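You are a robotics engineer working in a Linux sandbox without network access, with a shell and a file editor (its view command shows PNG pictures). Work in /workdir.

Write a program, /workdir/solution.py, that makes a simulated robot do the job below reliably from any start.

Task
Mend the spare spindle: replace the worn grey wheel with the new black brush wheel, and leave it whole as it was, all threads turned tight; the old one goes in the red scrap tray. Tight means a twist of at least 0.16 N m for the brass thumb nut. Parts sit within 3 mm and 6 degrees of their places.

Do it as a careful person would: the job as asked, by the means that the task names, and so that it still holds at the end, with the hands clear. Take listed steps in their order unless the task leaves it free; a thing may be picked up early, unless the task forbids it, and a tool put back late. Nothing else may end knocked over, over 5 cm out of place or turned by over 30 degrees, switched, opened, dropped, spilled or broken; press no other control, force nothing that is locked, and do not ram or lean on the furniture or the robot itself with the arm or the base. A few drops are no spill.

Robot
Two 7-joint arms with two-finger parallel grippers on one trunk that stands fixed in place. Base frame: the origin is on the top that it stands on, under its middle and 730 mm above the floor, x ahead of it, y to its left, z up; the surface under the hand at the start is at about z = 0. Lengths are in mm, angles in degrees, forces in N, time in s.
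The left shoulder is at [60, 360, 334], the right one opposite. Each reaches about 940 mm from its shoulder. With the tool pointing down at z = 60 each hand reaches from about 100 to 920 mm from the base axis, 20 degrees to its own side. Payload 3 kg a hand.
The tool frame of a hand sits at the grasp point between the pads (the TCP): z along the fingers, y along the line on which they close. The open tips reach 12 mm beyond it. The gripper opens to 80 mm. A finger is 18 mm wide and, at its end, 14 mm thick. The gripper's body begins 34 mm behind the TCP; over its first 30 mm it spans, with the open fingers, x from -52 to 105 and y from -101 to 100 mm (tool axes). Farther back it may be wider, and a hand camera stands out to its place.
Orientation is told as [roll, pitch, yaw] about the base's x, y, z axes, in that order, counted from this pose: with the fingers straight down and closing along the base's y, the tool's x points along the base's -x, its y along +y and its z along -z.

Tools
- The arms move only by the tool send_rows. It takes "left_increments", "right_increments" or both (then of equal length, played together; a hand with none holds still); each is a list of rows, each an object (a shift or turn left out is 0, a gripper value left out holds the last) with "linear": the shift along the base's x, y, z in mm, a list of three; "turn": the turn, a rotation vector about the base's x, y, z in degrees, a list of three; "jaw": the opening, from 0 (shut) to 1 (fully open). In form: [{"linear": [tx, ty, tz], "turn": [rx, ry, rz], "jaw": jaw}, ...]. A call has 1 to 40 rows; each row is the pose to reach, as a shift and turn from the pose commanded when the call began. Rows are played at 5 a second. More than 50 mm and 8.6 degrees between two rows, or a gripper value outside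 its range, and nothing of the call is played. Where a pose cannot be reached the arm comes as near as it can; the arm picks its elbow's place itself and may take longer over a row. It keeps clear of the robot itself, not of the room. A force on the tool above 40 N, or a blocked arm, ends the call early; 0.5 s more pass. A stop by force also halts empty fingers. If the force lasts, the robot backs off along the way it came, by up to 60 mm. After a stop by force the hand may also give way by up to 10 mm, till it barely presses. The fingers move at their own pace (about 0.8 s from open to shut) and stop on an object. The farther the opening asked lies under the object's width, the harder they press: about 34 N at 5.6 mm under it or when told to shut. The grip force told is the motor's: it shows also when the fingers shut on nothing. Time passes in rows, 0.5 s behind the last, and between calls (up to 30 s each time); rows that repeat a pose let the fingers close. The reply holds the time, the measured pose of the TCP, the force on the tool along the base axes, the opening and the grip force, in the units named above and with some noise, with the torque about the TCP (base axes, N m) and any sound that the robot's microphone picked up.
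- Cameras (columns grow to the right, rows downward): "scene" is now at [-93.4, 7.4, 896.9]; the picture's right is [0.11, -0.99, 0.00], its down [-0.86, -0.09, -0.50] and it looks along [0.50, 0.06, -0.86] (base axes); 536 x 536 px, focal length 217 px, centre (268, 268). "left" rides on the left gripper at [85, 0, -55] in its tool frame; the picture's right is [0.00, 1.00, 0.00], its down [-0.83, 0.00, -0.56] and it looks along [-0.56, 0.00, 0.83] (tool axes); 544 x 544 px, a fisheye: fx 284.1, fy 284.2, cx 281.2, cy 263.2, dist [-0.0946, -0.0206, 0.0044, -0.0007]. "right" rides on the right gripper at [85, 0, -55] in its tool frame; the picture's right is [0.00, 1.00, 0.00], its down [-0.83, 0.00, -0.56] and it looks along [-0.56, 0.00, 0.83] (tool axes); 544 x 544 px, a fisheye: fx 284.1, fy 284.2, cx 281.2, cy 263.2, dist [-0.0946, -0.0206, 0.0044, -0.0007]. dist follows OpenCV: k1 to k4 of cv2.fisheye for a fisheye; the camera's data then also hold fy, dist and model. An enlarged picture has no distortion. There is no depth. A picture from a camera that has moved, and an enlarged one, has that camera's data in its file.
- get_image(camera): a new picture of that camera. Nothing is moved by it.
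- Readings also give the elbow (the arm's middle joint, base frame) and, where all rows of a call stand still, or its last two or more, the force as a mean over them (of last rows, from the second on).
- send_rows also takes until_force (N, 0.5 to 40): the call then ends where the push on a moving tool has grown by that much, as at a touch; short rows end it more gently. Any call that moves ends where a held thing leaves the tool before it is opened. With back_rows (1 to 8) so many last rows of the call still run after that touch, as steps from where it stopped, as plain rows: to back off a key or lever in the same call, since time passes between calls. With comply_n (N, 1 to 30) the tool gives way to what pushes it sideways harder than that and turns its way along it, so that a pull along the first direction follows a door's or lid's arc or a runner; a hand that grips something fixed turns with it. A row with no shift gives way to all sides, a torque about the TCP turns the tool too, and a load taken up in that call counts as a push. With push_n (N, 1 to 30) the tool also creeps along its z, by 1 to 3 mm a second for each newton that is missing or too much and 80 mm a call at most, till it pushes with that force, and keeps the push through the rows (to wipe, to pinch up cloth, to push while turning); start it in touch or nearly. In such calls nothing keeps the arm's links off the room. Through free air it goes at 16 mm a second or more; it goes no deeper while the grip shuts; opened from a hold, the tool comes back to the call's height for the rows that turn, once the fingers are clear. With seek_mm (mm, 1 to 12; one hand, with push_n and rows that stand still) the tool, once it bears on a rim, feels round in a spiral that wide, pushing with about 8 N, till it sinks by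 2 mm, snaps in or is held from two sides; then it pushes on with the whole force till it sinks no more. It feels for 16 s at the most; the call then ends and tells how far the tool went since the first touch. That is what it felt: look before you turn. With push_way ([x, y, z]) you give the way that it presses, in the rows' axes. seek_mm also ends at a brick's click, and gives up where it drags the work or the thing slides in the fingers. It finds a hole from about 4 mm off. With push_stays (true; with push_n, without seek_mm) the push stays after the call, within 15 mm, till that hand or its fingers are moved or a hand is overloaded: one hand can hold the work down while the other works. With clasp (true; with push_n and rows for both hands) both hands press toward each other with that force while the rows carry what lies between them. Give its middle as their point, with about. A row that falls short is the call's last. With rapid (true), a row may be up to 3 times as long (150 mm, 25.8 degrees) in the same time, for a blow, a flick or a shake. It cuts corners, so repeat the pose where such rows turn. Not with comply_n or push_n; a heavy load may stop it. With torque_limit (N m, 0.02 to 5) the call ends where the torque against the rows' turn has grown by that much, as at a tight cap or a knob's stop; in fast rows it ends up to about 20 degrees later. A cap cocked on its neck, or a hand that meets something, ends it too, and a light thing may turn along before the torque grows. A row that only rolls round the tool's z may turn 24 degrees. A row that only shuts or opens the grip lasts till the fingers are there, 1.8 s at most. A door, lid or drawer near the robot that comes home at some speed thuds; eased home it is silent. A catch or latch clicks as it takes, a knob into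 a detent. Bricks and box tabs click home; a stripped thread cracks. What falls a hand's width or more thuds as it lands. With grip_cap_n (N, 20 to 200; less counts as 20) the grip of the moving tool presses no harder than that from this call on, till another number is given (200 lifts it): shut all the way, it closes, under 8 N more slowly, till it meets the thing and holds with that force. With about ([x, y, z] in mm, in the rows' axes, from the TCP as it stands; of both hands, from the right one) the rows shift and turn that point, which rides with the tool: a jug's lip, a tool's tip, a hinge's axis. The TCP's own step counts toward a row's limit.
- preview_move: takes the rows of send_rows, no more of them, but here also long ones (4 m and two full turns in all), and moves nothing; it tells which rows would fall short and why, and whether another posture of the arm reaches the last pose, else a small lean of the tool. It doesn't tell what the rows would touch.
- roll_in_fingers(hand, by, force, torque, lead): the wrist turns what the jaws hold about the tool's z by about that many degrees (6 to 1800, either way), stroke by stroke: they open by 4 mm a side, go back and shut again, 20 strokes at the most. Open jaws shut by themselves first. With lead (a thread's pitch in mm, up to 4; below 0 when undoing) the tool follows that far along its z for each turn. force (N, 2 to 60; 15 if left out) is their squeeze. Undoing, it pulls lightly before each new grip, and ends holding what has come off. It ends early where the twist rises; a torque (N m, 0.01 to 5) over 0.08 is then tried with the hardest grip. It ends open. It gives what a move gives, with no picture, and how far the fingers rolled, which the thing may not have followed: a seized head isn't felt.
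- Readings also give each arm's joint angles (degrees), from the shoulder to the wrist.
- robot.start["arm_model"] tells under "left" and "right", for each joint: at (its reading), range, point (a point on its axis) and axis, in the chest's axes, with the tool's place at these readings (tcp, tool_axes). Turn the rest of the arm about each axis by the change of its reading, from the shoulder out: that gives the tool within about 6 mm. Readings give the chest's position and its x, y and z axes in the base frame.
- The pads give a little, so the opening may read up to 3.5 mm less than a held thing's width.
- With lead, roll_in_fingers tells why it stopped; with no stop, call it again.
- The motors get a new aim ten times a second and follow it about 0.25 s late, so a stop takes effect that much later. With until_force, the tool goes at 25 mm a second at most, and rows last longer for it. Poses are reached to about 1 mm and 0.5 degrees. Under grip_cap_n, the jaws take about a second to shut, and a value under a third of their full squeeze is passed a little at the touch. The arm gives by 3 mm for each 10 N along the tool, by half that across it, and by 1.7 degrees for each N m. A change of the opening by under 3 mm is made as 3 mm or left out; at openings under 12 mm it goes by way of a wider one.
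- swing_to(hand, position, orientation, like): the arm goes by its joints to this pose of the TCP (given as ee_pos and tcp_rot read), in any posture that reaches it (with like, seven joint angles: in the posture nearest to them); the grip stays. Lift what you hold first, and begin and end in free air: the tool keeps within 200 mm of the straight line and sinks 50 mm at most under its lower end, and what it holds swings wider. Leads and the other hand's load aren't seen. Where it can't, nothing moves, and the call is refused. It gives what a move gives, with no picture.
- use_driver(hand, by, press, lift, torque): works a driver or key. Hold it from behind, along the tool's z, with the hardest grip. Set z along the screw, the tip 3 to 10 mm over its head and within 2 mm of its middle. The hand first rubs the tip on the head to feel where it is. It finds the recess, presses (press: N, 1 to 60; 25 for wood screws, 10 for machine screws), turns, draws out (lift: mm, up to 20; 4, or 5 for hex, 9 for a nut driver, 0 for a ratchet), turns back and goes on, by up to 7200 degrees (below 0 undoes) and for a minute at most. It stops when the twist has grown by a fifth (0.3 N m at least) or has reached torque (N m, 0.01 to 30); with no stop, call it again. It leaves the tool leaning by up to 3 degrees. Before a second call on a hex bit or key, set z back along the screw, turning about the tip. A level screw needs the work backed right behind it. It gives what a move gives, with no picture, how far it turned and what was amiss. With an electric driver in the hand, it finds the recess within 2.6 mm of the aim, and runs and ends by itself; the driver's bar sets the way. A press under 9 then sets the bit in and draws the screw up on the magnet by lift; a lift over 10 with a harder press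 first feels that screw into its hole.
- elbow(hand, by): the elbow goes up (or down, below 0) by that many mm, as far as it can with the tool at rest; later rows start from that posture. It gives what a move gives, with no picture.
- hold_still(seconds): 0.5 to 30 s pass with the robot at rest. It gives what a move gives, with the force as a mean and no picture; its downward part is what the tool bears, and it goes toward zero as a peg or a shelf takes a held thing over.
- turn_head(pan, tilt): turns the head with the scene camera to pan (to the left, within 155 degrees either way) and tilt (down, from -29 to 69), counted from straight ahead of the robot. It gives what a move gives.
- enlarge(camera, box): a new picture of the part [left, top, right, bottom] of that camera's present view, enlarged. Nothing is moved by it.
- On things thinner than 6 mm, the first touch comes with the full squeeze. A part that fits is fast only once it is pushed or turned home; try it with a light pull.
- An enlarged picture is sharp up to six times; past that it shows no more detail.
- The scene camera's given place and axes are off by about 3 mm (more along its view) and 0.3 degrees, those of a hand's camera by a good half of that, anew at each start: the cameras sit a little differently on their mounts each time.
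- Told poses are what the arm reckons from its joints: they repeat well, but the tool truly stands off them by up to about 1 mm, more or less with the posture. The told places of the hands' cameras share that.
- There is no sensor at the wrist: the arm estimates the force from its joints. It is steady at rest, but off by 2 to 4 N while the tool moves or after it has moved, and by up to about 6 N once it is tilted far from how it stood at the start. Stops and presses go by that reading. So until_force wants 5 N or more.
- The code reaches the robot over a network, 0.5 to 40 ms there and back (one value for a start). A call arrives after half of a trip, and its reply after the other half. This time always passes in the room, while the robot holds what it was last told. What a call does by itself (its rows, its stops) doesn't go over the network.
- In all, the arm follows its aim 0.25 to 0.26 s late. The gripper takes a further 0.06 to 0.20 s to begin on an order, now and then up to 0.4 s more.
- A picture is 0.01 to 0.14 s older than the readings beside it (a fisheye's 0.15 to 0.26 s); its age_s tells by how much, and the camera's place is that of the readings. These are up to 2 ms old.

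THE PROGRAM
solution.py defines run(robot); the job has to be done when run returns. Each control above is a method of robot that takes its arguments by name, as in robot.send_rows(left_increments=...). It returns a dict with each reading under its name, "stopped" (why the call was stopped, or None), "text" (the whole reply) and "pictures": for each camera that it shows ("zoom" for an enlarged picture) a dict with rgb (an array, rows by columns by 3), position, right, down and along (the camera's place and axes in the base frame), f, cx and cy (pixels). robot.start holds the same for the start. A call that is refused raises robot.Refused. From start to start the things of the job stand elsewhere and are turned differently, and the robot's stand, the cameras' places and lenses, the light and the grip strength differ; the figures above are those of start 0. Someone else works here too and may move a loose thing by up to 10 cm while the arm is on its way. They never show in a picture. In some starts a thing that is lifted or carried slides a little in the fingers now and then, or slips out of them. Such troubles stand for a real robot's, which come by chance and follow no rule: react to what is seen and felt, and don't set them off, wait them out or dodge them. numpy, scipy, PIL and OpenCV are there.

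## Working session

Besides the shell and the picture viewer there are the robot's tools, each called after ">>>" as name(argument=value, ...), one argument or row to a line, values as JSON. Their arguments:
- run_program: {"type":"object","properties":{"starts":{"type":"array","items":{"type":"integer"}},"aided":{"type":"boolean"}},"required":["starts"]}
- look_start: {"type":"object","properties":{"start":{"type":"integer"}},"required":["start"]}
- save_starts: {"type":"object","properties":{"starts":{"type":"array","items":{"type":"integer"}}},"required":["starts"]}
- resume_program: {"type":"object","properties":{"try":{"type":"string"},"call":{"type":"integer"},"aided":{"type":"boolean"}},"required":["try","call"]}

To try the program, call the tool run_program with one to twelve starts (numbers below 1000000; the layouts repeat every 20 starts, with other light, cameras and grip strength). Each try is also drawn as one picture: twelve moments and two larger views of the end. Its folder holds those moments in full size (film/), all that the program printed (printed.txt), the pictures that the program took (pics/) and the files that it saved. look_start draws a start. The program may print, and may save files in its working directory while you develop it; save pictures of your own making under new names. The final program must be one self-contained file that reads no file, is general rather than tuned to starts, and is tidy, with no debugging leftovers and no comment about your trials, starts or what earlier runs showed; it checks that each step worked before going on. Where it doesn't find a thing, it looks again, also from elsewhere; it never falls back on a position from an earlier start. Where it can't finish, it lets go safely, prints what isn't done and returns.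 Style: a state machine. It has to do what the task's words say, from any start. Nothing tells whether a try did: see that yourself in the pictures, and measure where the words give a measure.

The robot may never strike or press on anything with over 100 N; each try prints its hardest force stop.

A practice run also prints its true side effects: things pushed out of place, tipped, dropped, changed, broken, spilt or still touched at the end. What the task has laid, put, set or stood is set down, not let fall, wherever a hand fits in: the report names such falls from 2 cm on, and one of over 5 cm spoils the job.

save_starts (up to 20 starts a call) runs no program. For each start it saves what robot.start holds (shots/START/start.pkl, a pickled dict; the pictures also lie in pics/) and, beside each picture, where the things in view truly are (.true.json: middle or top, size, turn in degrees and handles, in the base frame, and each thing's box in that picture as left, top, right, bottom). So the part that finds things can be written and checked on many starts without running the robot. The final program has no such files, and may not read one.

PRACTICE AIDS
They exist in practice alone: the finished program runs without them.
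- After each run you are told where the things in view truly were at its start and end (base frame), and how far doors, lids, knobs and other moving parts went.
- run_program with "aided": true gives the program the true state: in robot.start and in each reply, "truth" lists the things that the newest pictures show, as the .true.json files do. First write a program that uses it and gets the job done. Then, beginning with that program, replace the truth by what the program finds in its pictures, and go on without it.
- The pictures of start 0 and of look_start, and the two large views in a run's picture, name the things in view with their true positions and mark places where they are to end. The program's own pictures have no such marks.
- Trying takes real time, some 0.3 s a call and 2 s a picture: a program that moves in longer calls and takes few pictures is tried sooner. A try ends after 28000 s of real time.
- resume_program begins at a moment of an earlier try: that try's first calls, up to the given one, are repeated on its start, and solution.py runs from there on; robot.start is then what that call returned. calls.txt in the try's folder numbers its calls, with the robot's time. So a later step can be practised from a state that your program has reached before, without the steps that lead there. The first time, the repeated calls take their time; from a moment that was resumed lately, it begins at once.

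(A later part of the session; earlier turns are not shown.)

>>> run_program(
  starts=[240,241,243,246,249,250,252,254,257,258],
  aided=true,
)

```text
start 240: the program ran to its end; ended at 1058 s after 799 calls; force stops 0; side effects: spindle nut on the floor; picture: runs/033_start240/film.png
truly, at the start (base frame, mm): black brush wheel middle [199.0, -290.0, 15.0], turned -84.0 degrees; brown brush wheel middle [185.0, -45.0, 85.0], turned -90.0 degrees; calico mop middle [185.0, -45.0, 131.0], turned -90.0 degrees; clamp flange middle [185.0, -45.0, 151.0], turned -90.0 degrees; brass thumb nut middle [185.0, -45.0, 164.0], turned -90.0 degrees; worn grey wheel middle [185.0, -45.0, 55.0], turned -90.0 degrees; spindle scrap top [275.0, 285.0, 4.0], turned -90.0 degrees; leaflet middle [507.0, -148.0, 133.0], turned -93.0 degrees; red scrap tray middle [275.0, 285.0, 15.0], turned -90.0 degrees
truly, at the end (base frame, mm): black brush wheel middle [185.0, -45.0, 55.0], turned -157.0 degrees; brown brush wheel middle [185.0, -46.0, 85.0], turned -86.0 degrees; calico mop middle [185.0, -45.0, 131.0], turned -70.0 degrees; clamp flange middle [185.0, -46.0, 151.0], turned -94.0 degrees; brass thumb nut middle [-1485.0, 126.0, -721.0], turned -160.0 degrees; worn grey wheel middle [271.0, 284.0, 19.0], turned -110.0 degrees; spindle scrap top [275.0, 285.0, 4.0], turned -90.0 degrees
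park: the brass thumb nut slipped out
start_nut: the brass thumb nut slipped out
park: forced slip brass thumb nut r 403 z 316
examine: that is not the brass thumb nut
search: the brass thumb nut is not seen
examine: that is not the brass thumb nut
search: the brass thumb nut is not seen
Not done: the brass thumb nut is not on the spindle; the nut is not tight

start 241: the program ran to its end; ended at 594 s after 470 calls; force stops 0; side effects: none; picture: runs/033_start241/film.png
truly, at the start (base frame, mm): black brush wheel middle [191.0, -198.0, 15.0], turned -28.0 degrees; brown brush wheel middle [285.0, 5.0, 85.0], turned -90.0 degrees; calico mop middle [285.0, 5.0, 131.0], turned -90.0 degrees; clamp flange middle [285.0, 5.0, 151.0], turned -90.0 degrees; brass thumb nut middle [285.0, 5.0, 164.0], turned -90.0 degrees; worn grey wheel middle [285.0, 5.0, 55.0], turned -90.0 degrees; spindle scrap top [375.0, 335.0, 4.0], turned -90.0 degrees; leaflet middle [567.0, -142.0, 133.0], turned -74.0 degrees; red scrap tray middle [375.0, 335.0, 15.0], turned -90.0 degrees
truly, at the end (base frame, mm): black brush wheel middle [191.0, -198.0, 15.0], turned -28.0 degrees; brown brush wheel middle [285.0, 5.0, 85.0], turned -90.0 degrees; calico mop middle [285.0, 5.0, 131.0], turned -90.0 degrees; clamp flange middle [285.0, 5.0, 151.0], turned -90.0 degrees; brass thumb nut middle [525.0, 210.0, 18.0], turned 144.0 degrees; worn grey wheel middle [285.0, 5.0, 55.0], turned -90.0 degrees; spindle scrap top [375.0, 335.0, 4.0], turned -90.0 degrees
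park: forced slip brass thumb nut r 333 z 59
examine: that is not the brass thumb nut
examine: that is not the brass thumb nut
examine: that is not the brass thumb nut
search: the brass thumb nut is not seen
examine: that is not the brass thumb nut
examine: that is not the brass thumb nut
examine: that is not the brass thumb nut
search: the brass thumb nut is not seen
Not done: the black brush wheel is not on the spindle; the brass thumb nut is not on the spindle; the worn wheel is not in the tray; the nut is not tight

start 243: the program ran to its end; ended at 660 s after 475 calls; force stops 0; side effects: spindle mop was dropped, not set down; spindle brown was dropped, not set down; spindle black was dropped, not set down; picture: runs/033_start243/film.png
truly, at the start (base frame, mm): black brush wheel middle [403.0, -383.0, 15.0], turned 179.0 degrees; brown brush wheel middle [285.0, -145.0, 85.0], turned -90.0 degrees; calico mop middle [285.0, -145.0, 131.0], turned -90.0 degrees; clamp flange middle [285.0, -145.0, 151.0], turned -90.0 degrees; brass thumb nut middle [285.0, -145.0, 164.0], turned -90.0 degrees; worn grey wheel middle [285.0, -145.0, 55.0], turned -90.0 degrees; spindle scrap top [375.0, 185.0, 4.0], turned -90.0 degrees; leaflet middle [619.0, -228.0, 133.0], turned -93.0 degrees; red scrap tray middle [375.0, 185.0, 15.0], turned -90.0 degrees
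truly, at the end (base frame, mm): black brush wheel middle [285.0, -145.0, 55.0], turned 119.0 degrees; brown brush wheel middle [285.0, -145.0, 85.0], turned -37.0 degrees; calico mop middle [285.0, -145.0, 131.0], turned -94.0 degrees; clamp flange middle [285.0, -145.0, 151.0], turned -70.0 degrees; brass thumb nut middle [285.0, -145.0, 164.0], turned 0.0 degrees; worn grey wheel middle [372.0, 186.0, 19.0], turned -90.0 degrees; spindle scrap top [375.0, 185.0, 4.0], turned -90.0 degrees
park: forced slip calico mop r 409 z 219
park: forced slip brown brush wheel r 282 z 219
put_on: forced slip black brush wheel r 2 z 202
The spindle is mended.

start 246: the program ran to its end; ended at 715 s after 505 calls; force stops 0; side effects: none; picture: runs/033_start246/film.png
truly, at the start (base frame, mm): black brush wheel middle [307.0, -368.0, 15.0], turned 52.0 degrees; brown brush wheel middle [235.0, -195.0, 85.0], turned -90.0 degrees; calico mop middle [235.0, -195.0, 131.0], turned -90.0 degrees; clamp flange middle [235.0, -195.0, 151.0], turned -90.0 degrees; brass thumb nut middle [235.0, -195.0, 164.0], turned -90.0 degrees; worn grey wheel middle [235.0, -195.0, 55.0], turned -90.0 degrees; spindle scrap top [325.0, 135.0, 4.0], turned -90.0 degrees; leaflet middle [553.0, -374.0, 133.0], turned -90.0 degrees
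truly, at the end (base frame, mm): black brush wheel middle [235.0, -195.0, 55.0], turned 22.0 degrees; brown brush wheel middle [235.0, -196.0, 85.0], turned -90.0 degrees; calico mop middle [235.0, -195.0, 131.0], turned -90.0 degrees; clamp flange middle [235.0, -195.0, 151.0], turned -90.0 degrees; brass thumb nut middle [235.0, -195.0, 164.0], turned -92.0 degrees; worn grey wheel middle [322.0, 135.0, 19.0], turned -90.0 degrees; spindle scrap top [325.0, 135.0, 4.0], turned -90.0 degrees
park: forced slip calico mop r 377 z 70
put_on: forced slip red spacer r 3 z 171
pick_up: the calico mop slipped out
The spindle is mended.

start 249: the program ran to its end; ended at 834 s after 630 calls; force stops 1, the hardest at 40 N; side effects: none; picture: runs/033_start249/film.png
truly, at the start (base frame, mm): black brush wheel middle [205.0, -136.0, 15.0], turned 14.0 degrees; brown brush wheel middle [285.0, 5.0, 85.0], turned -90.0 degrees; calico mop middle [285.0, 5.0, 131.0], turned -90.0 degrees; clamp flange middle [285.0, 5.0, 151.0], turned -90.0 degrees; brass thumb nut middle [285.0, 5.0, 164.0], turned -90.0 degrees; worn grey wheel middle [285.0, 5.0, 55.0], turned -90.0 degrees; spindle scrap top [375.0, 335.0, 4.0], turned -90.0 degrees; leaflet middle [542.0, -195.0, 133.0], turned -96.0 degrees; red scrap tray middle [375.0, 335.0, 15.0], turned -90.0 degrees
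truly, at the end (base frame, mm): black brush wheel middle [285.0, 5.0, 55.0], turned 74.0 degrees; brown brush wheel middle [286.0, 5.0, 85.0], turned -63.0 degrees; calico mop middle [285.0, 5.0, 131.0], turned -70.0 degrees; clamp flange middle [285.0, 5.0, 151.0], turned -100.0 degrees; brass thumb nut middle [285.0, 5.0, 164.0], turned -91.0 degrees; worn grey wheel middle [372.0, 335.0, 19.0], turned -90.0 degrees; spindle scrap top [375.0, 335.0, 4.0], turned -90.0 degrees
park: forced slip red spacer r 432 z 198
put_on: forced slip brown brush wheel r 111 z 220
put_on: forced slip red spacer r 2 z 204
tighten: the stroke was stopped
The spindle is mended.

start 250: the program ran to its end; ended at 831 s after 632 calls; force stops 1, the hardest at 40 N; side effects: none; picture: runs/033_start250/film.png
truly, at the start (base frame, mm): black brush wheel middle [289.0, -499.0, 15.0], turned 14.0 degrees; brown brush wheel middle [285.0, -145.0, 85.0], turned -90.0 degrees; calico mop middle [285.0, -145.0, 131.0], turned -90.0 degrees; clamp flange middle [285.0, -145.0, 151.0], turned -90.0 degrees; brass thumb nut middle [285.0, -145.0, 164.0], turned -90.0 degrees; worn grey wheel middle [285.0, -145.0, 55.0], turned -90.0 degrees; spindle scrap top [375.0, 185.0, 4.0], turned -90.0 degrees; leaflet middle [563.0, -142.0, 133.0], turned -105.0 degrees
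truly, at the end (base frame, mm): black brush wheel middle [285.0, -145.0, 55.0], turned 44.0 degrees; brown brush wheel middle [285.0, -146.0, 85.0], turned -61.0 degrees; calico mop middle [285.0, -146.0, 131.0], turned -90.0 degrees; clamp flange middle [285.0, -145.0, 151.0], turned -80.0 degrees; brass thumb nut middle [285.0, -145.0, 164.0], turned -89.0 degrees; worn grey wheel middle [374.0, 185.0, 19.0], turned -135.0 degrees; spindle scrap top [375.0, 185.0, 4.0], turned -90.0 degrees
park: forced slip red spacer r 573 z 153
park: forced slip brown brush wheel r 463 z 219
pick_up: forced slip black brush wheel r 209 z 128
put_on: the calico mop sticks on the shaft
tighten: the stroke was stopped
The spindle is mended.

start 252: the program ran to its end; ended at 1055 s after 800 calls; force stops 2, the hardest at 62 N; side effects: none; picture: runs/033_start252/film.png
truly, at the start (base frame, mm): black brush wheel middle [111.0, -218.0, 15.0], turned 70.0 degrees; brown brush wheel middle [235.0, 5.0, 85.0], turned -90.0 degrees; calico mop middle [235.0, 5.0, 131.0], turned -90.0 degrees; clamp flange middle [235.0, 5.0, 151.0], turned -90.0 degrees; brass thumb nut middle [235.0, 5.0, 164.0], turned -90.0 degrees; worn grey wheel middle [235.0, 5.0, 55.0], turned -90.0 degrees; spindle scrap top [325.0, 335.0, 4.0], turned -90.0 degrees; leaflet middle [510.0, 12.0, 133.0], turned -96.0 degrees
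truly, at the end (base frame, mm): black brush wheel middle [236.0, 5.0, 55.0], turned 43.0 degrees; brown brush wheel middle [235.0, 4.0, 85.0], turned -90.0 degrees; calico mop middle [235.0, 5.0, 131.0], turned -117.0 degrees; clamp flange middle [235.0, 4.0, 151.0], turned 69.0 degrees; brass thumb nut middle [235.0, 5.0, 164.0], turned -40.0 degrees; worn grey wheel middle [321.0, 335.0, 19.0], turned -90.0 degrees; spindle scrap top [325.0, 335.0, 4.0], turned -90.0 degrees
park: forced slip clamp flange r 308 z 57
park: forced slip brown brush wheel r 452 z 197
put_on: forced slip clamp flange r 95 z 220
examine: that is not the clamp flange
pick_up: forced slip clamp flange r 126 z 131
pick_up: the left hand was stopped on its way (stopped in row 2 (left hand): the force on the tool passed its limit at 62 N (the readings are from after the stop); the commanded pose is now the measured one)
put_on: the clamp flange has shifted in the fingers
pick_up: the clamp flange is not under the hand
pick_up: the left hand was stopped on its way (stopped in row 3 (left hand): the force on the tool passed its limit at 44 N (the readings are from after the stop); the commanded pose is now the measured one)
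The spindle is mended.

start 254: the program ran to its end; ended at 821 s after 604 calls; force stops 0; side effects: none; picture: runs/033_start254/film.png
truly, at the start (base frame, mm): black brush wheel middle [267.0, -194.0, 15.0], turned -64.0 degrees; brown brush wheel middle [235.0, -45.0, 85.0], turned -90.0 degrees; calico mop middle [235.0, -45.0, 131.0], turned -90.0 degrees; clamp flange middle [235.0, -45.0, 151.0], turned -90.0 degrees; brass thumb nut middle [235.0, -45.0, 164.0], turned -90.0 degrees; worn grey wheel middle [235.0, -45.0, 55.0], turned -90.0 degrees; spindle scrap top [325.0, 285.0, 4.0], turned -90.0 degrees; red scrap tray middle [325.0, 285.0, 15.0], turned -90.0 degrees; leaflet middle [486.0, -74.0, 133.0], turned -88.0 degrees
truly, at the end (base frame, mm): black brush wheel middle [235.0, -45.0, 55.0], turned 6.0 degrees; brown brush wheel middle [235.0, -45.0, 85.0], turned -86.0 degrees; calico mop middle [235.0, -45.0, 131.0], turned -55.0 degrees; clamp flange middle [235.0, -45.0, 151.0], turned -65.0 degrees; brass thumb nut middle [235.0, -45.0, 164.0], turned 150.0 degrees; worn grey wheel middle [321.0, 284.0, 19.0], turned -90.0 degrees; spindle scrap top [325.0, 285.0, 4.0], turned -90.0 degrees
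scrap: the worn grey wheel is not where it was
park: forced slip clamp flange r 191 z 220
put_on: forced slip clamp flange r 3 z 170
start_nut: forced slip brass thumb nut r 167 z 220
inspect: the worn grey wheel is not where it was
The spindle is mended.

start 257: the program ran to its end; ended at 794 s after 590 calls; force stops 0; side effects: none; picture: runs/033_start257/film.png
truly, at the start (base frame, mm): black brush wheel middle [337.0, -343.0, 15.0], turned 106.0 degrees; brown brush wheel middle [235.0, -195.0, 85.0], turned -90.0 degrees; calico mop middle [235.0, -195.0, 131.0], turned -90.0 degrees; clamp flange middle [235.0, -195.0, 151.0], turned -90.0 degrees; brass thumb nut middle [235.0, -195.0, 164.0], turned -90.0 degrees; worn grey wheel middle [235.0, -195.0, 55.0], turned -90.0 degrees; spindle scrap top [325.0, 135.0, 4.0], turned -90.0 degrees; leaflet middle [523.0, -200.0, 133.0], turned -92.0 degrees
truly, at the end (base frame, mm): black brush wheel middle [235.0, -195.0, 55.0], turned 157.0 degrees; brown brush wheel middle [235.0, -195.0, 85.0], turned -81.0 degrees; calico mop middle [235.0, -195.0, 131.0], turned -101.0 degrees; clamp flange middle [235.0, -196.0, 151.0], turned -100.0 degrees; brass thumb nut middle [235.0, -195.0, 164.0], turned -73.0 degrees; worn grey wheel middle [320.0, 135.0, 19.0], turned -90.0 degrees; spindle scrap top [325.0, 135.0, 4.0], turned -90.0 degrees
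pick_up: forced slip black brush wheel r 180 z 50
park: forced slip black brush wheel r 141 z 220
park: forced slip brass thumb nut r 465 z 54
put_on: forced slip brown brush wheel r 3 z 200
The spindle is mended.

start 258: the program ran to its end; ended at 811 s after 598 calls; force stops 0; side effects: none; picture: runs/033_start258/film.png
truly, at the start (base frame, mm): black brush wheel middle [280.0, -274.0, 15.0], turned -180.0 degrees; brown brush wheel middle [235.0, -45.0, 85.0], turned -90.0 degrees; calico mop middle [235.0, -45.0, 131.0], turned -90.0 degrees; clamp flange middle [235.0, -45.0, 151.0], turned -90.0 degrees; brass thumb nut middle [235.0, -45.0, 164.0], turned -90.0 degrees; worn grey wheel middle [235.0, -45.0, 55.0], turned -90.0 degrees; spindle scrap top [325.0, 285.0, 4.0], turned -90.0 degrees; leaflet middle [502.0, -202.0, 133.0], turned -93.0 degrees
truly, at the end (base frame, mm): black brush wheel middle [235.0, -46.0, 55.0], turned 102.0 degrees; brown brush wheel middle [235.0, -45.0, 85.0], turned -88.0 degrees; red spacer middle [236.0, -45.0, 108.0], turned -86.0 degrees; calico mop middle [235.0, -45.0, 131.0], turned -86.0 degrees; clamp flange middle [235.0, -45.0, 151.0], turned -105.0 degrees; brass thumb nut middle [235.0, -45.0, 164.0], turned -51.0 degrees; worn grey wheel middle [321.0, 284.0, 19.0], turned -86.0 degrees; spindle scrap top [325.0, 285.0, 4.0], turned -90.0 degrees
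park: the brass thumb nut slipped out
park: forced slip clamp flange r 172 z 17
lift_off: forced slip brown brush wheel r 2 z 158
put_on: forced slip red spacer r 161 z 220
pick_up: forced slip calico mop r 444 z 82
The spindle is mended.
```

```bash
cd /workdir && cat runs/033_start243/printed.txt | head; grep -E '^(==|!!)' runs/033_start243/log.txt | cut -c1-160 | sed -n '8,70p'; echo; grep -E '^(==|!!)' runs/033_start257/log.txt | cut -c1-160 | tail -22
```

```text
park: forced slip calico mop r 409 z 219
park: forced slip brown brush wheel r 282 z 219
put_on: forced slip black brush wheel r 2 z 202
The spindle is mended.
== lift_off clamp flange t=149 call 102
== park clamp flange t=151 call 103
== take_off calico mop t=163 call 112
== lift_off calico mop t=172 call 120
== park calico mop t=175 call 121
!! park: forced slip calico mop r 409 z 219
== recover calico mop t=180 call 123
!! TRUTH calico mop [589.0, 131.0, 15.0] tilt 0 [0.0, 30.0] hand [605.2 147.4 220.3]
== search calico mop t=181 call 125
== examine calico mop t=184 call 128
!! fit_pose #145 calico mop 1.47 [589.8 131.6  14.2] tilt 1 bearing 71 true ([589.0, 131.0, 15.0], 0)
== take_off red spacer t=200 call 145
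== lift_off red spacer t=215 call 153
== park red spacer t=219 call 154
== take_off brown brush wheel t=231 call 163
== lift_off brown brush wheel t=242 call 171
== park brown brush wheel t=246 call 172
!! park: forced slip brown brush wheel r 282 z 219
== recover brown brush wheel t=250 call 174
!! TRUTH brown brush wheel [196.0, 114.0, 15.0] tilt 0 [0.0, 30.0] hand [186.8 144.2 219.9]
== search brown brush wheel t=252 call 176
== examine brown brush wheel t=255 call 179
!! fit_pose #197 brown brush wheel 1.17 [197.9 113.9  11.5] tilt 2 bearing -47 true ([196.0, 114.0, 15.0], 0)
== take_off worn grey wheel t=275 call 197
== lift_off worn grey wheel t=294 call 206
== scrap worn grey wheel t=300 call 207
== pick_up black brush wheel t=317 call 222
== put_on black brush wheel t=335 call 238
!! put_on: forced slip black brush wheel r 2 z 202
== recover black brush wheel t=341 call 244
!! TRUTH black brush wheel [285.0, -145.0, 55.0] tilt 0 [40.0, 70.0] hand [ 287.7 -144.7  220.4]
== search black brush wheel t=344 call 248
== examine black brush wheel t=351 call 256
!! fit_pose #271 black brush wheel 1.08 [ 286.5 -145.9   54.3] tilt 1 bearing -112 true ([285.0, -145.0, 55.0], 0)
== pick_up brown brush wheel t=370 call 271
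== put_on brown brush wheel t=393 call 287
== pick_up red spacer t=409 call 300
== put_on red spacer t=426 call 316
== pick_up calico mop t=442 call 329
== put_on calico mop t=459 call 345
== pick_up clamp flange t=474 call 358
== put_on clamp flange t=492 call 374
== pick_up brass thumb nut t=505 call 387
== start_nut brass thumb nut t=526 call 403
== tighten brass thumb nut t=545 call 412
== inspect brass thumb nut t=639 call 453
== finish brass thumb nut t=655 call 470
== recover brass thumb nut t=655 call 470
!! TRUTH brass thumb nut [285.0, -145.0, 164.0] tilt 0 [156.0, 173.0] hand [374.3 185.6 219.8]
!! The spindle is mended.

== pick_up brown brush wheel t=475 call 364
== put_on brown brush wheel t=492 call 380
!! put_on: forced slip brown brush wheel r 3 z 200
== recover brown brush wheel t=499 call 386
!! TRUTH brown brush wheel [235.0, -195.0, 85.0] tilt 0 [70.0, 100.0] hand [ 237.7 -195.1  220.5]
== search brown brush wheel t=502 call 390
== examine brown brush wheel t=508 call 398
!! fit_pose #413 brown brush wheel 1.04 [ 236.3 -195.6   85.3] tilt 2 bearing 110 true ([235.0, -195.0, 85.0], 0)
== pick_up red spacer t=526 call 413
== put_on red spacer t=549 call 429
== pick_up calico mop t=567 call 442
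== put_on calico mop t=584 call 458
== pick_up clamp flange t=598 call 471
== put_on clamp flange t=615 call 487
== pick_up brass thumb nut t=627 call 500
== start_nut brass thumb nut t=649 call 516
== tighten brass thumb nut t=666 call 525
== inspect brass thumb nut t=768 call 567
== finish brass thumb nut t=789 call 585
== recover brass thumb nut t=789 call 585
!! TRUTH brass thumb nut [235.0, -195.0, 164.0] tilt 0 [156.0, 173.0] hand [321.2 134.6 220. ]
!! The spindle is mended.
```

```bash
cd /workdir && for s in 249 250; do awk '/== tighten/,/== inspect/' runs/033_start$s/log.txt | cut -c1-190 | grep -B8 -A14 'was stopped$'; done
```

```text
  #580 737s send l  p [285.2, 4.8, 171.5] F [-1.4, -0.8, 1.8] w 51.5 ff 0.0  
  #581 740s send l  p [284.8, 4.3, 172.0] F [-1.5, 0.3, 1.2] w 51.5 ff 0.0  
  #582 742s send l  p [285.4, 4.9, 171.6] F [0.3, 2.0, 0.4] w 34.6 ff 37.9  
  #583 744s send l  p [284.9, 5.0, 170.6] F [0.0, -0.4, 2.4] w 34.6 ff 38.1  
  #584 746s send l  p [284.9, 5.1, 170.6] F [-0.7, -1.1, 2.4] w 51.5 ff 0.1  
  #585 748s send l  p [284.4, 4.7, 170.8] F [-0.6, -0.1, 1.2] w 51.5 ff 0.0  
  #586 749s send l  p [285.0, 4.6, 170.8] F [-0.8, -0.4, 1.3] w 34.6 ff 37.7  
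  #587 751s send l  p [285.2, 4.7, 170.4] F [0.6, 1.0, 2.2] w 35.0 ff 38.4  stops so far: 1, the hardest at 40 N | stopped in row 7 (left hand): the force on the tool passed its limit at 40 
!! tighten: the stroke was stopped
== recover brass thumb nut t=751 call 587
  #588 752s send l  p [285.2, 4.6, 170.4] F [0.3, 0.7, 2.1] w 50.9 ff 0.1  
  #589 754s send l {'until_force': 14.0} p [284.9, 4.5, 209.6] F [1.5, -0.4, -1.1] w 50.9 ff 0.1  
  #590 755s send l  p [284.8, 4.7, 220.2] F [1.0, -1.1, 0.1] w 50.9 ff 0.2  
!! TRUTH brass thumb nut [285.0, 5.0, 164.0] tilt 0 [156.0, 173.0] hand [284.8   4.7 220.2]
== tighten brass thumb nut t=755 call 591
  #593 756s send l  p [285.1, 4.5, 340.4] F [-0.5, -2.0, 0.3] w 50.9 ff 0.1  
  #594 757s swin l  p [288.1, 7.6, 339.7] F [-0.9, -0.8, -0.9] w 50.9 ff 0.1 ('q', [57, -23, 0, 141, 0, 61, -183], 'dq', 0) 
  #596 758s send l  p [288.6, 7.7, 219.2] F [-0.1, 0.4, 2.7] w 80.0 ff 0.0  
    gauge_top #598 brass thumb nut 0.93 [284.4   4.7 172.3] err [-0.6 -0.3 -0.7] tilt 0 0.1s
  #599 760s send l  p [284.8, 4.6, 188.3] F [-1.0, -1.1, 2.3] w 51.9 ff 0.0  
  #600 762s send l {'until_force': 10.0} p [284.9, 4.8, 168.9] F [-0.7, -0.1, 3.0] w 51.9 ff 0.1  
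  #601 783s roll l  p [285.3, 4.4, 168.6] F [0.9, -0.1, 1.4] w 54.3 ff 0.0  stops so far: 1, the hardest at 40 N | fingers rolled: 1.0 | strokes: 2 | stopped: the twist at the wrist rose to 
  #602 796s roll l  p [285.3, 4.0, 168.5] F [-0.7, -1.0, -0.1] w 54.5 ff 0.1  stops so far: 1, the hardest at 40 N | fingers rolled: 8.0 | strokes: 2 | stopped: the twist at the wrist rose t
  #587 761s send l  p [285.6, -144.7, 171.7] F [-0.9, -0.4, 0.3] w 52.4 ff 0.1  
  #588 764s send l  p [285.8, -144.6, 172.1] F [-0.4, -0.9, 0.9] w 52.4 ff 0.0  
  #589 765s send l  p [285.9, -144.9, 172.2] F [0.3, -1.8, 1.2] w 35.2 ff 38.9  
  #590 768s send l  p [284.5, -144.4, 171.1] F [-3.4, -0.2, 1.4] w 35.2 ff 39.3  
  #591 769s send l  p [285.8, -144.3, 171.0] F [-0.4, 0.2, 0.5] w 52.1 ff 0.1  
  #592 771s send l  p [285.7, -144.6, 171.2] F [0.9, 0.4, -0.7] w 52.1 ff 0.2  
  #593 772s send l  p [284.9, -144.8, 171.1] F [-0.8, 1.9, 0.7] w 34.5 ff 38.9  
  #594 774s send l  p [284.8, -145.0, 170.8] F [-1.4, -0.1, -1.1] w 35.0 ff 39.1  stops so far: 1, the hardest at 40 N | stopped in row 7 (left hand): the force on the tool passed its limit 
!! tighten: the stroke was stopped
== recover brass thumb nut t=774 call 594
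  #595 775s send l  p [284.8, -144.9, 170.8] F [-0.4, 1.2, -0.1] w 51.0 ff 0.0  
  #596 777s send l {'until_force': 14.0} p [285.4, -145.1, 210.2] F [-0.8, -0.4, -0.2] w 51.0 ff 0.0  
  #597 778s send l  p [285.1, -144.9, 219.8] F [-0.7, 0.5, -1.7] w 51.0 ff 0.1  
!! TRUTH brass thumb nut [285.0, -145.0, 164.0] tilt 0 [156.0, 173.0] hand [ 285.1 -144.9  219.8]
== tighten brass thumb nut t=778 call 598
  #600 779s send l  p [284.4, -144.5, 339.8] F [-0.1, 0.5, -1.5] w 51.0 ff 0.0  
  #601 781s swin l  p [282.2, -145.2, 339.5] F [-1.3, -0.7, -1.2] w 51.0 ff 0.1 ('q', [30, 0, 37, 117, 0, 63, -184], 'dq', 37) 
  #603 782s send l  p [281.5, -144.7, 220.7] F [-0.3, 1.4, 1.4] w 80.1 ff 0.1  
    gauge_top #605 brass thumb nut 0.93 [ 285.  -144.7  172.2] err [-0.   0.3 -0.8] tilt 0 0.1s
  #606 784s send l  p [285.6, -144.9, 187.6] F [-1.1, 0.7, 1.2] w 51.9 ff 0.1  
  #607 786s send l {'until_force': 10.0} p [285.7, -145.2, 169.5] F [-1.7, 0.2, 1.5] w 51.9 ff 0.1  
  #608 798s roll l  p [284.8, -145.0, 169.4] F [-0.8, 0.6, 1.2] w 53.5 ff 0.0  stops so far: 1, the hardest at 40 N | fingers rolled: 1.0 | strokes: 2 | stopped: the twist at the wrist rose 
  #609 810s roll l  p [284.8, -145.0, 169.3] F [-0.5, -0.2, -0.2] w 53.5 ff 0.1  stops so far: 1, the hardest at 40 N | fingers rolled: 0.0 | strokes: 2 | stopped: the twist at the wrist ros
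```

```bash
cd /workdir && for d in runs/028_start* runs/033_start*; do echo "$d $(awk '/== tighten/,/== inspect/' $d/log.txt | grep -m1 gauge_top | awk '{$1=$2=$3=$4=$5="";print}') | $(awk '/== tighten/,/== inspect/' $d/log.txt | grep -o 'fingers rolled: [0-9.]*' | awk '{printf "%s ",$3}') | $(awk '/== inspect/,/== finish/' $d/log.txt | grep -m1 gauge_top | awk '{$1=$2=$3=$4=$5="";print}')"; done | cut -c1-200
```

```text
runs/028_start200      0.93 [184.9 -44.1 180.4] err [-0.1 0.9 -0.6] tilt 0 0.1s | 1.0 0.0  |      0.93 [184.9 -43.8 172.3] err [-0.1 1.2 -0.7] tilt 0 0.1s
runs/028_start201      0.92 [284.4 4.5 180.7] err [-0.6 -0.5 -0.3] tilt 0 0.1s | 1.0 0.0  |      0.95 [284.6 4.4 172.5] err [-0.4 -0.6 -0.5] tilt 0 0.1s
runs/028_start203      0.90 [ 284.4 -144.6 180.5] err [-0.6 0.4 -0.5] tilt 0 0.1s | 2.0 0.0  |      0.93 [ 284.6 -145. 172.2] err [-0.4 -0. -0.8] tilt 0 0.1s
runs/028_start205      0.91 [235.1 4.8 180.6] err [ 0.1 -0.2 -0.4] tilt 0 0.1s | 0.0 0.0  |      0.95 [235.1 4.8 172.2] err [ 0.1 -0.2 -0.8] tilt 0 0.1s
runs/028_start206      0.93 [ 235.2 -194.1 180.3] err [ 0.2 0.9 -0.7] tilt 0 0.1s | 86.0 0.0  |      0.91 [ 235.3 -194.3 172.1] err [ 0.3 0.7 -0.9] tilt 0 0.1s
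runs/028_start207      0.93 [285.2 -94.8 180.6] err [ 0.2 0.2 -0.4] tilt 0 0.1s | 1.0 0.0  |      0.94 [285.2 -94.8 172.1] err [ 0.2 0.2 -0.9] tilt 0 0.1s
runs/028_start209      0.88 [284.9 4.9 180.7] err [-0.1 -0.1 -0.3] tilt 0 0.1s | 1.0 1.0  |      0.92 [285.1 4.9 172.4] err [ 0.1 -0.1 -0.6] tilt 0 0.1s
runs/028_start211      0.92 [285.3 -94.8 180.5] err [ 0.3 0.2 -0.5] tilt 0 0.1s | 1.0 1.0  |      0.92 [285.2 -94.6 172.1] err [ 0.2 0.4 -0.9] tilt 0 0.1s
runs/028_start212      0.91 [234.6 4.8 180.8] err [-0.4 -0.2 -0.2] tilt 0 0.1s | 15.0 1.0  |      0.92 [234.7 4.9 172. ] err [-0.3 -0.1 -1. ] tilt 0 0.1s
runs/028_start214      0.92 [235. -45.1 180.6] err [ 0. -0.1 -0.4] tilt 0 0.1s | 1.0 0.0  |      0.95 [235.1 -45.5 172.4] err [ 0.1 -0.5 -0.6] tilt 0 0.1s
runs/028_start217      0.91 [ 235.6 -195.1 180.5] err [ 0.6 -0.1 -0.5] tilt 0 0.1s | 1.0 1.0  |      0.92 [ 235.5 -195.1 172.3] err [ 0.5 -0.1 -0.7] tilt 0 0.1s
runs/028_start219      0.91 [ 285.2 -144.1 180.2] err [ 0.2 0.9 -0.8] tilt 0 0.1s | 96.0 1.0  |      0.92 [ 285.2 -144.3 171.9] err [ 0.2 0.7 -1.1] tilt 0 0.1s
runs/033_start240  |  | 
runs/033_start241  |  | 
runs/033_start243      0.91 [ 285.9 -144.6 180.4] err [ 0.9 0.4 -0.6] tilt 0 0.1s | 27.0 0.0  |      0.90 [ 285.7 -144.7 172.1] err [ 0.7 0.3 -0.9] tilt 0 0.1s
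runs/033_start246      0.89 [ 234.8 -195. 180.6] err [-0.2 -0. -0.4] tilt 0 0.1s | 12.0 2.0  |      0.94 [ 234.7 -195.1 172. ] err [-0.3 -0.1 -1. ] tilt 0 0.1s
runs/033_start249      0.92 [284.6 5. 180.7] err [-0.4 -0. -0.3] tilt 0 0.1s | 1.0 8.0  |      0.94 [284.7 4.8 172.3] err [-0.3 -0.2 -0.7] tilt 0 0.1s
runs/033_start250      0.92 [ 285.1 -144.7 180.7] err [ 0.1 0.3 -0.3] tilt 0 0.1s | 1.0 0.0  |      0.95 [ 285. -144.6 172.1] err [-0. 0.4 -0.9] tilt 0 0.1s
runs/033_start252      0.92 [234.8 5.2 180.5] err [-0.2 0.2 -0.5] tilt 0 0.1s | 1.0 1.0  |      0.92 [234.6 5. 172.3] err [-0.4 -0. -0.7] tilt 0 0.1s
runs/033_start254      0.92 [235.1 -45.2 180.5] err [ 0.1 -0.2 -0.5] tilt 0 0.1s | 1.0 1.0  |      0.95 [234.9 -45.5 172.3] err [-0.1 -0.5 -0.7] tilt 0 0.1s
runs/033_start257      0.90 [ 235.2 -195.2 180.6] err [ 0.2 -0.2 -0.4] tilt 0 0.1s | 0.0 0.0  |      0.92 [ 235.3 -195.1 172. ] err [ 0.3 -0.1 -1. ] tilt 0 0.1s
runs/033_start258      0.94 [235. -45.1 180.7] err [ 0. -0.1 -0.3] tilt 0 0.1s | 0.0 0.0  |      0.95 [235. -45.2 172.3] err [ 0. -0.2 -0.7] tilt 0 0.1s
```

```bash
cd /workdir && awk '/put_on: forced slip clamp flange/,/== put_on clamp/' runs/033_start252/log.txt | grep -v 'spot_' | cut -c1-200 | head -90
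```

```text
!! put_on: forced slip clamp flange r 95 z 220
== recover clamp flange t=497 call 373
  #374 498s send l  p [241.6, -19.1, 219.9] F [-1.1, -0.1, -0.6] w 70.8 ff 0.2  
!! TRUTH clamp flange [248.0, -120.0, 5.0] tilt 0 [0.0, 9.0] hand [241.6 -19.1 219.9]
== search clamp flange t=498 call 375
  #378 502s send l  p [241.2, -18.5, 340.0] F [-1.7, 1.4, -0.7] w 70.8 ff 0.1  
  #379 503s swin l  p [237.5, 4.9, 340.2] F [-2.1, 1.3, -1.1] w 70.8 ff 0.1 ('q', [52, -8, -5, 129, 32, 94, 39], 'dq', 2) 
  #381 504s send l  p [237.4, 4.9, 219.8] F [-0.2, 1.7, -0.4] w 79.9 ff 0.0  
== examine clamp flange t=506 call 385
  #387 508s send l  p [237.6, 5.3, 340.5] F [-0.7, 0.7, -0.6] w 79.9 ff 0.1  
  #388 510s swin l  p [379.6, -48.4, 339.7] F [-1.3, 0.7, -0.8] w 79.9 ff 0.0 ('q', [48, 4, -2, 110, 17, 83, 41], 'dq', 1) 
  #390 511s send l  p [379.3, -48.0, 219.8] F [-0.9, 0.3, -0.4] w 79.9 ff 0.0  
  #396 515s send l  p [418.7, 71.2, 220.1] F [-0.5, -0.3, 0.0] w 79.9 ff 0.1  
  #400 521s send l  p [416.7, -168.2, 220.7] F [-0.8, 1.0, -0.1] w 79.9 ff 0.1  
!! fit_pose #402 clamp flange 0.40 [404.1 -53.9  18.5] tilt 76 bearing -7 true ([248.0, -120.0, 5.0], 0)
!! examine: that is not the clamp flange
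== recover clamp flange t=522 call 402
  #403 525s send l  p [416.7, -168.2, 219.8] F [-0.9, 1.2, -0.8] w 79.9 ff 0.2  
!! TRUTH clamp flange [248.0, -120.0, 5.0] tilt 0 [0.0, 9.0] hand [ 416.7 -168.2  219.8]
== search clamp flange t=525 call 404
  #409 530s send l  p [415.9, -167.7, 340.4] F [-1.2, -1.0, -1.0] w 79.9 ff 0.0  
  #410 534s swin l  p [309.7, 360.1, 693.1] F [-1.9, 1.4, -1.0] w 79.9 ff 0.0 ('q', [0, -48, 0, 108, 0, 105, 0], 'dq', 0) 
== examine clamp flange t=536 call 416
  #417 540s swin l  p [238.9, -120.7, 339.5] F [-2.4, -0.3, 0.5] w 79.9 ff 0.0 ('q', [61, -6, 1, 126, 27, 62, 79], 'dq', 3) 
  #419 541s send l  p [239.4, -120.8, 220.2] F [-1.9, 1.1, -1.2] w 79.9 ff 0.0  
  #425 546s send l  p [324.4, 1.3, 219.7] F [-3.4, 0.5, -0.7] w 79.9 ff 0.1  
  #429 550s send l  p [362.8, -198.7, 220.0] F [-1.6, -1.3, -1.7] w 79.9 ff 0.0  
!! fit_pose #431 clamp flange 1.13 [ 248.  -119.9    4.3] tilt 1 bearing -19 true ([248.0, -120.0, 5.0], 0)
== pick_up clamp flange t=552 call 431
  #433 555s send l  p [362.7, -197.7, 340.4] F [0.9, -1.0, -0.4] w 79.9 ff 0.2  
  #434 558s swin l  p [248.6, -120.8, 340.0] F [0.2, -1.1, -0.4] w 79.9 ff 0.1 ('q', [63, 8, 3, 104, 6, 90, 15], 'dq', 4) 
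  #436 559s send l  p [248.7, -121.0, 220.3] F [-1.3, -1.2, -0.3] w 79.9 ff 0.1  
  #439 562s send l  p [248.7, -121.1, 61.8] F [-1.4, 1.2, 0.2] w 79.9 ff 0.0  
    gauge_top #441 clamp flange 0.99 [ 247.6 -119.8    9.7] err [-0.4  0.2  0.7] tilt 0 0.1s
  #442 564s send l  p [248.4, -120.8, 41.0] F [-1.9, 0.5, 0.1] w 79.9 ff 0.1  
  #443 565s send l {'until_force': 8.0} p [248.1, -121.1, 20.0] F [-2.6, 0.3, -0.1] w 79.9 ff 0.0  
  #444 566s send l {'until_force': 6.0} p [248.8, -121.2, 16.3] F [-0.6, -0.2, -0.8] w 79.9 ff 0.0  
  #445 568s send l  p [248.8, -121.3, 16.3] F [-0.6, 0.0, -1.1] w 46.8 ff 43.8  
  #446 570s send l {'until_force': 14.0} p [248.6, -120.8, 41.8] F [-0.3, 0.9, -1.3] w 46.8 ff 44.2  
  #447 572s send l  p [248.7, -120.3, 197.4] F [-2.1, 0.6, -2.9] w 55.7 ff 0.0  
!! pick_up: forced slip clamp flange r 126 z 131
== recover clamp flange t=572 call 447
  #448 573s send l  p [248.9, -120.8, 197.8] F [-1.0, 1.0, -2.1] w 71.8 ff 0.0  
  #449 574s send l {'until_force': 14.0} p [248.7, -120.6, 212.3] F [-0.9, 0.5, -0.1] w 71.8 ff 0.1  
  #450 575s send l  p [248.4, -120.6, 219.7] F [-0.6, 0.2, -0.4] w 71.8 ff 0.1  
!! TRUTH clamp flange [248.0, -119.0, 5.0] tilt 0 [0.0, 9.0] hand [ 248.4 -120.6  219.7]
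== search clamp flange t=575 call 451
== examine clamp flange t=578 call 454
  #456 580s send l  p [249.3, -120.5, 339.9] F [-3.1, -0.9, -2.6] w 71.8 ff 0.1  
  #457 582s swin l  p [248.5, -117.6, 340.0] F [-1.0, 1.2, 0.7] w 71.8 ff 0.0 ('q', [58, -6, 3, 126, 27, 62, 78], 'dq', 5) 
  #459 584s send l  p [248.6, -117.3, 219.3] F [-2.1, 0.9, 0.6] w 79.7 ff 0.0  
  #465 589s send l  p [328.1, 3.0, 220.3] F [-1.7, 1.1, 0.3] w 79.7 ff 0.0  
  #469 593s send l  p [366.1, -196.8, 220.7] F [-1.1, 0.2, -0.9] w 79.7 ff 0.2  
!! fit_pose #471 clamp flange 1.11 [ 248.2 -118.9    4.7] tilt 2 bearing -46 true ([248.0, -119.0, 5.0], 0)
== pick_up clamp flange t=594 call 471
  #473 598s send l  p [366.5, -195.7, 339.9] F [0.0, -1.0, 0.0] w 79.7 ff 0.1  
  #474 600s swin l  p [248.6, -119.5, 339.4] F [-1.9, 0.3, -0.4] w 79.7 ff 0.1 ('q', [109, 12, -47, 104, 13, 91, 9], 'dq', 5) 
  #476 602s send l  p [249.3, -119.5, 220.1] F [-1.4, 1.1, -1.2] w 79.7 ff 0.1  
  #479 604s send l  p [249.0, -120.2, 61.5] F [-1.0, 0.3, -0.6] w 79.7 ff 0.0  
    gauge_top #481 clamp flange 0.98 [ 247.5 -118.5   10. ] err [-0.5  0.5  1. ] tilt 0 0.1s
  #482 606s send l  p [248.0, -119.2, 41.3] F [-1.0, 1.0, 0.1] w 79.7 ff 0.1  
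  #483 608s send l {'until_force': 8.0} p [249.1, -119.6, 20.4] F [-2.0, 0.0, -0.1] w 79.7 ff 0.1  
  #484 609s send l {'until_force': 6.0} p [248.3, -119.9, 16.6] F [-2.1, 0.6, -0.1] w 79.7 ff 0.0  
  #485 610s send l  p [248.4, -119.9, 16.7] F [-1.9, 0.7, 0.3] w 46.8 ff 43.8  
  #486 612s send l {'until_force': 14.0} p [248.6, -119.4, 41.2] F [-3.0, 1.3, -2.3] w 46.8 ff 43.9  
  #487 614s send l  p [249.2, -119.7, 220.0] F [-1.0, 1.3, -1.1] w 46.8 ff 44.1  
== park clamp flange t=614 call 487
  #489 618s send l  p [325.7, 154.6, 219.9] F [-2.7, 0.6, -1.0] w 46.8 ff 43.7  
  #490 620s send l  p [326.4, 154.2, 61.8] F [-1.7, -0.5, 0.4] w 46.8 ff 44.2  
  #491 622s send l {'until_force': 8.0} p [326.0, 154.5, 20.5] F [0.0, 1.5, -1.0] w 46.8 ff 44.2  
  #492 623s send l {'until_force': 6.0} p [326.6, 154.4, 16.9] F [-1.2, 1.0, -0.3] w 46.8 ff 44.1  stopped in row 3 (left hand): the force on the tool changed by as much as was asked; the commanded po
  #493 625s send l  p [326.6, 154.4, 16.9] F [-1.3, 1.3, -0.4] w 79.7 ff 0.1  
  #494 626s send l  p [326.1, 154.5, 219.7] F [-0.7, 1.6, 0.4] w 79.7 ff 0.0  
== pick_up clamp flange t=628 call 496
  #498 630s send l  p [325.9, 154.8, 340.3] F [-1.6, 0.9, -0.4] w 79.7 ff 0.1  
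  #499 633s swin l  p [310.5, 359.6, 692.7] F [-0.5, -0.3, -0.8] w 79.7 ff 0.0 ('q', [0, -48, 0, 108, 0, 105, 0], 'dq', 0) 
  #500 637s swin r  p [326.2, 155.7, 339.9] F [2.8, -0.3, 0.8] w 79.9 ff 0.0 ('q', [61, 5, 2, 111, 0, 64, -157], 'dq', 2) 
  #502 638s send r  p [326.4, 155.5, 220.1] F [1.3, -0.5, 0.5] w 79.9 ff 0.1  
  #505 641s send r  p [326.9, 154.9, 61.6] F [1.7, -1.3, 1.8] w 79.9 ff 0.0  
    gauge_top #507 clamp flange 0.97 [326.4 155.3   9.1] err [1.4 0.3 0.1] tilt 0 0.1s
  #508 642s send r  p [326.5, 154.8, 41.5] F [-0.5, 1.1, 1.8] w 79.9 ff 0.1  
  #509 644s send r {'until_force': 8.0} p [326.4, 154.9, 20.6] F [1.0, -0.7, 2.5] w 79.9 ff 0.1  
  #510 645s send r {'until_force': 6.0} p [326.4, 155.1, 16.5] F [0.5, -1.7, 2.4] w 79.9 ff 0.0  
  #511 647s send r  p [326.6, 155.1, 16.5] F [0.6, -1.7, 2.2] w 46.8 ff 43.8  
  #512 648s send r {'until_force': 14.0} p [326.5, 154.9, 41.5] F [1.4, 0.3, -1.4] w 46.8 ff 43.9  
  #513 651s send r  p [326.5, 155.3, 220.2] F [1.0, 0.4, 0.7] w 46.8 ff 44.2  
== park clamp flange t=651 call 513
  #515 652s send r  p [325.0, 155.2, 219.6] F [1.1, 1.0, 0.5] w 46.8 ff 44.5  
  #516 654s send r  p [324.5, 154.8, 62.0] F [0.2, -0.6, 0.8] w 46.8 ff 44.0  
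  #517 656s send r {'until_force': 8.0} p [325.0, 155.4, 19.8] F [-0.9, -0.8, 0.4] w 46.8 ff 43.8  
```

```bash
cd /workdir && awk '/== park clamp flange t=651/,/== pick_up brass/' runs/033_start252/log.txt | grep -v 'spot_' | cut -c1-180 | grep -E '^(==|!!)|swin|gauge_top|passed its' | head -70
```

```text
== park clamp flange t=651 call 513
== pick_up clamp flange t=662 call 522
  #525 664s swin r  p [326.6, 153.2, 339.7] F [-1.2, -0.6, -0.4] w 79.7 ff 0.0 ('q', [55, 5, 8, 111, -1, 64, -157], 'dq', 8) 
    gauge_top #532 clamp flange 0.99 [325.4 154.9   8.9] err [ 1.4  0.9 -0.1] tilt 0 0.1s
== park clamp flange t=678 call 538
== pick_up clamp flange t=689 call 547
  #550 692s swin r  p [327.0, 153.1, 340.3] F [1.4, -0.5, -0.6] w 79.7 ff 0.0 ('q', [57, 5, 6, 111, -1, 64, -157], 'dq', 6) 
    gauge_top #557 clamp flange 0.97 [325.9 154.6   9. ] err [ 0.9  0.6 -0. ] tilt 0 0.1s
== park clamp flange t=705 call 563
== pick_up clamp flange t=716 call 572
  #575 722s swin r  p [310.2, -360.3, 692.9] F [0.9, 0.4, 0.7] w 79.7 ff 0.1 ('q', [0, -48, 0, 108, 0, 105, 0], 'dq', 0) 
  #576 724s swin l  p [325.5, 152.2, 340.0] F [-1.0, -0.4, -0.3] w 79.7 ff 0.0 ('q', [48, -11, 3, 131, -20, 102, -25], 'dq', 1) 
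    gauge_top #583 clamp flange 1.00 [323.7 154.1  10.1] err [-0.3 -0.9  1.1] tilt 0 0.1s
  #589 737s send l  p [325.1, 161.1, 52.9] F [2.7, 0.2, -7.3] w 46.8 ff 43.7  stops so far: 1, the hardest at 62 N | stopped in row 2 (left hand): the force on the tool passed its 
!! pick_up: the left hand was stopped on its way (stopped in row 2 (left hand): the force on the tool passed its limit at 62 N (the readings are from after the stop); the commanded
== recover clamp flange t=737 call 589
== put_on clamp flange t=740 call 591
    gauge_top #595 clamp flange 0.88 [230.2   5.4 210.6] err [ 0.2  0.4 -0.4] tilt 1 0.1s
!! put_on: the clamp flange has shifted in the fingers
== recover clamp flange t=744 call 595
== park clamp flange t=744 call 595
== examine clamp flange t=756 call 602
  #605 759s swin l  p [212.6, -152.0, 444.3] F [0.0, 1.5, -0.7] w 79.9 ff 0.1 ('q', [96, -8, -32, 114, 31, 73, 61], 'dq', 4) 
  #606 760s swin l  p [186.2, -159.7, 340.1] F [0.8, 0.5, -1.7] w 79.9 ff 0.0 ('q', [96, 0, -27, 118, 25, 69, 69], 'dq', 12) 
!! fit_pose #620 clamp flange 1.20 [ 180.8 -156.9    4.6] tilt 2 bearing -46 true ([181.0, -157.0, 5.0], 0)
== pick_up clamp flange t=773 call 620
  #623 783s swin l  p [399.7, -51.9, 466.5] F [0.1, 0.2, -1.2] w 79.9 ff 0.2 ('q', [81, -18, -27, 121, -11, 57, -66], 'dq', 2) 
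  #624 786s swin l  p [180.3, -156.8, 340.1] F [-0.1, 1.0, -1.0] w 79.9 ff 0.0 ('q', [82, -3, -5, 121, 0, 62, -183], 'dq', 5) 
    gauge_top #631 clamp flange 0.31 [ 182.2 -167.3   13.6] err [-71.8 -41.3   4.6] tilt 0 0.1s
!! pick_up: the clamp flange is not under the hand
== recover clamp flange t=791 call 631
!! TRUTH clamp flange [254.0, -126.0, 5.0] tilt 0 [0.0, 9.0] hand [ 181.2 -156.6  219.8]
== examine clamp flange t=794 call 635
  #638 801s swin l  p [354.2, -35.4, 466.5] F [-0.8, 0.8, 0.6] w 79.9 ff 0.1 ('q', [71, -24, -15, 128, -8, 57, -23], 'dq', 4) 
  #639 804s swin l  p [181.8, -156.5, 340.2] F [-0.5, 2.0, 0.8] w 79.9 ff 0.1 ('q', [70, -5, 0, 125, 27, 58, 86], 'dq', 2) 
!! fit_pose #653 clamp flange 1.15 [ 254.2 -125.8    5. ] tilt 1 bearing -116 true ([254.0, -126.0, 5.0], 0)
== pick_up clamp flange t=816 call 653
  #656 822s swin l  p [255.4, -126.4, 339.8] F [-0.2, -0.3, 0.5] w 79.9 ff 0.1 ('q', [107, 11, -47, 105, 20, 88, 25], 'dq', 5) 
    gauge_top #663 clamp flange 0.99 [ 253.5 -125.9    9.9] err [-0.5  0.1  0.9] tilt 0 0.1s
== park clamp flange t=836 call 669
== pick_up clamp flange t=849 call 678
  #681 852s swin l  p [326.1, 153.7, 339.6] F [-0.8, 2.0, -0.2] w 79.7 ff 0.1 ('q', [49, -11, 2, 131, -21, 102, -26], 'dq', 0) 
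    gauge_top #688 clamp flange 1.00 [324.7 155.    9.8] err [-0.3 -1.   0.8] tilt 0 0.1s
  #694 865s send l  p [325.8, 162.9, 49.5] F [0.0, 2.2, -2.2] w 46.1 ff 44.5  stops so far: 2, the hardest at 62 N | stopped in row 3 (left hand): the force on the tool passed its 
!! pick_up: the left hand was stopped on its way (stopped in row 3 (left hand): the force on the tool passed its limit at 44 N (the readings are from after the stop); the commanded
== recover clamp flange t=865 call 694
== put_on clamp flange t=868 call 696
    gauge_top #700 clamp flange 0.89 [235.4   3.7 213.4] err [ 0.4 -0.3  0.4] tilt 0 0.1s
    gauge_top #708 clamp flange 0.91 [235.1   4.1 155.9] err [0.1 0.1 0.9] tilt 0 0.1s
== pick_up brass thumb nut t=882 call 709
```

```bash
cd /workdir && awk '/== pick_up clamp flange t=716/,/== put_on clamp/' runs/033_start252/log.txt | cut -c1-330; sed -n '583,590p' runs/033_start252/calls.txt; ls runs/033_start252/pics | grep -E '^5[78]'
```

```text
== pick_up clamp flange t=716 call 572
  #574 718s send r  p [325.4, 154.4, 339.9] F [1.3, -0.5, 0.3] w 79.7 ff 0.0  
  #575 722s swin r  p [310.2, -360.3, 692.9] F [0.9, 0.4, 0.7] w 79.7 ff 0.1 ('q', [0, -48, 0, 108, 0, 105, 0], 'dq', 0) 
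  #576 724s swin l  p [325.5, 152.2, 340.0] F [-1.0, -0.4, -0.3] w 79.7 ff 0.0 ('q', [48, -11, 3, 131, -20, 102, -25], 'dq', 1) 
  #578 725s send l  p [325.6, 153.2, 220.0] F [-0.4, 2.0, -1.4] w 79.7 ff 0.0  
    spot_part #580 clamp flange 0.98 [324.2 154.2   9. ] err [ 0.2 -0.8  0. ] tilt 0 0.1s
  #581 728s send l  p [324.8, 151.8, 61.2] F [-1.1, -0.2, -1.6] w 79.7 ff 0.1  
    gauge_top #583 clamp flange 1.00 [323.7 154.1  10.1] err [-0.3 -0.9  1.1] tilt 0 0.1s
  #584 730s send l  p [324.5, 152.7, 41.5] F [0.6, 3.5, 2.2] w 79.7 ff 0.0  
  #585 731s send l {'until_force': 8.0} p [324.1, 150.9, 20.8] F [-1.9, 0.4, -0.8] w 79.7 ff 0.1  
  #586 732s send l {'until_force': 6.0} p [323.9, 151.2, 17.0] F [0.4, 0.6, -0.3] w 79.7 ff 0.1  
  #587 734s send l  p [324.1, 151.4, 17.2] F [-1.9, -0.3, 0.0] w 46.8 ff 44.3  
  #588 736s send l {'until_force': 14.0} p [324.6, 155.1, 38.7] F [2.4, 5.5, -11.4] w 46.8 ff 43.7  
  #589 737s send l  p [325.1, 161.1, 52.9] F [2.7, 0.2, -7.3] w 46.8 ff 43.7  stops so far: 1, the hardest at 62 N | stopped in row 2 (left hand): the force on the tool passed its limit at 62 N (the readings are from after the stop); the commanded
!! pick_up: the left hand was stopped on its way (stopped in row 2 (left hand): the force on the tool passed its limit at 62 N (the readings are from after the stop); the commanded pose is now the measured one)
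== recover clamp flange t=737 call 589
  #590 738s send l {'until_force': 14.0} p [324.6, 162.8, 66.2] F [-1.8, 0.0, -0.6] w 46.8 ff 43.7  
  #591 740s send l  p [324.1, 162.9, 218.0] F [-2.3, -0.9, -1.2] w 46.8 ff 44.0  
== put_on clamp flange t=740 call 591
583 728.9 s enlarge
584 729.7 s send_rows
585 731.2 s send_rows
586 732.4 s send_rows
587 734.2 s send_rows
588 735.7 s send_rows
589 736.6 s send_rows
590 738.2 s send_rows
576_zoom.json
576_zoom.png
579_zoom.json
579_zoom.png
```

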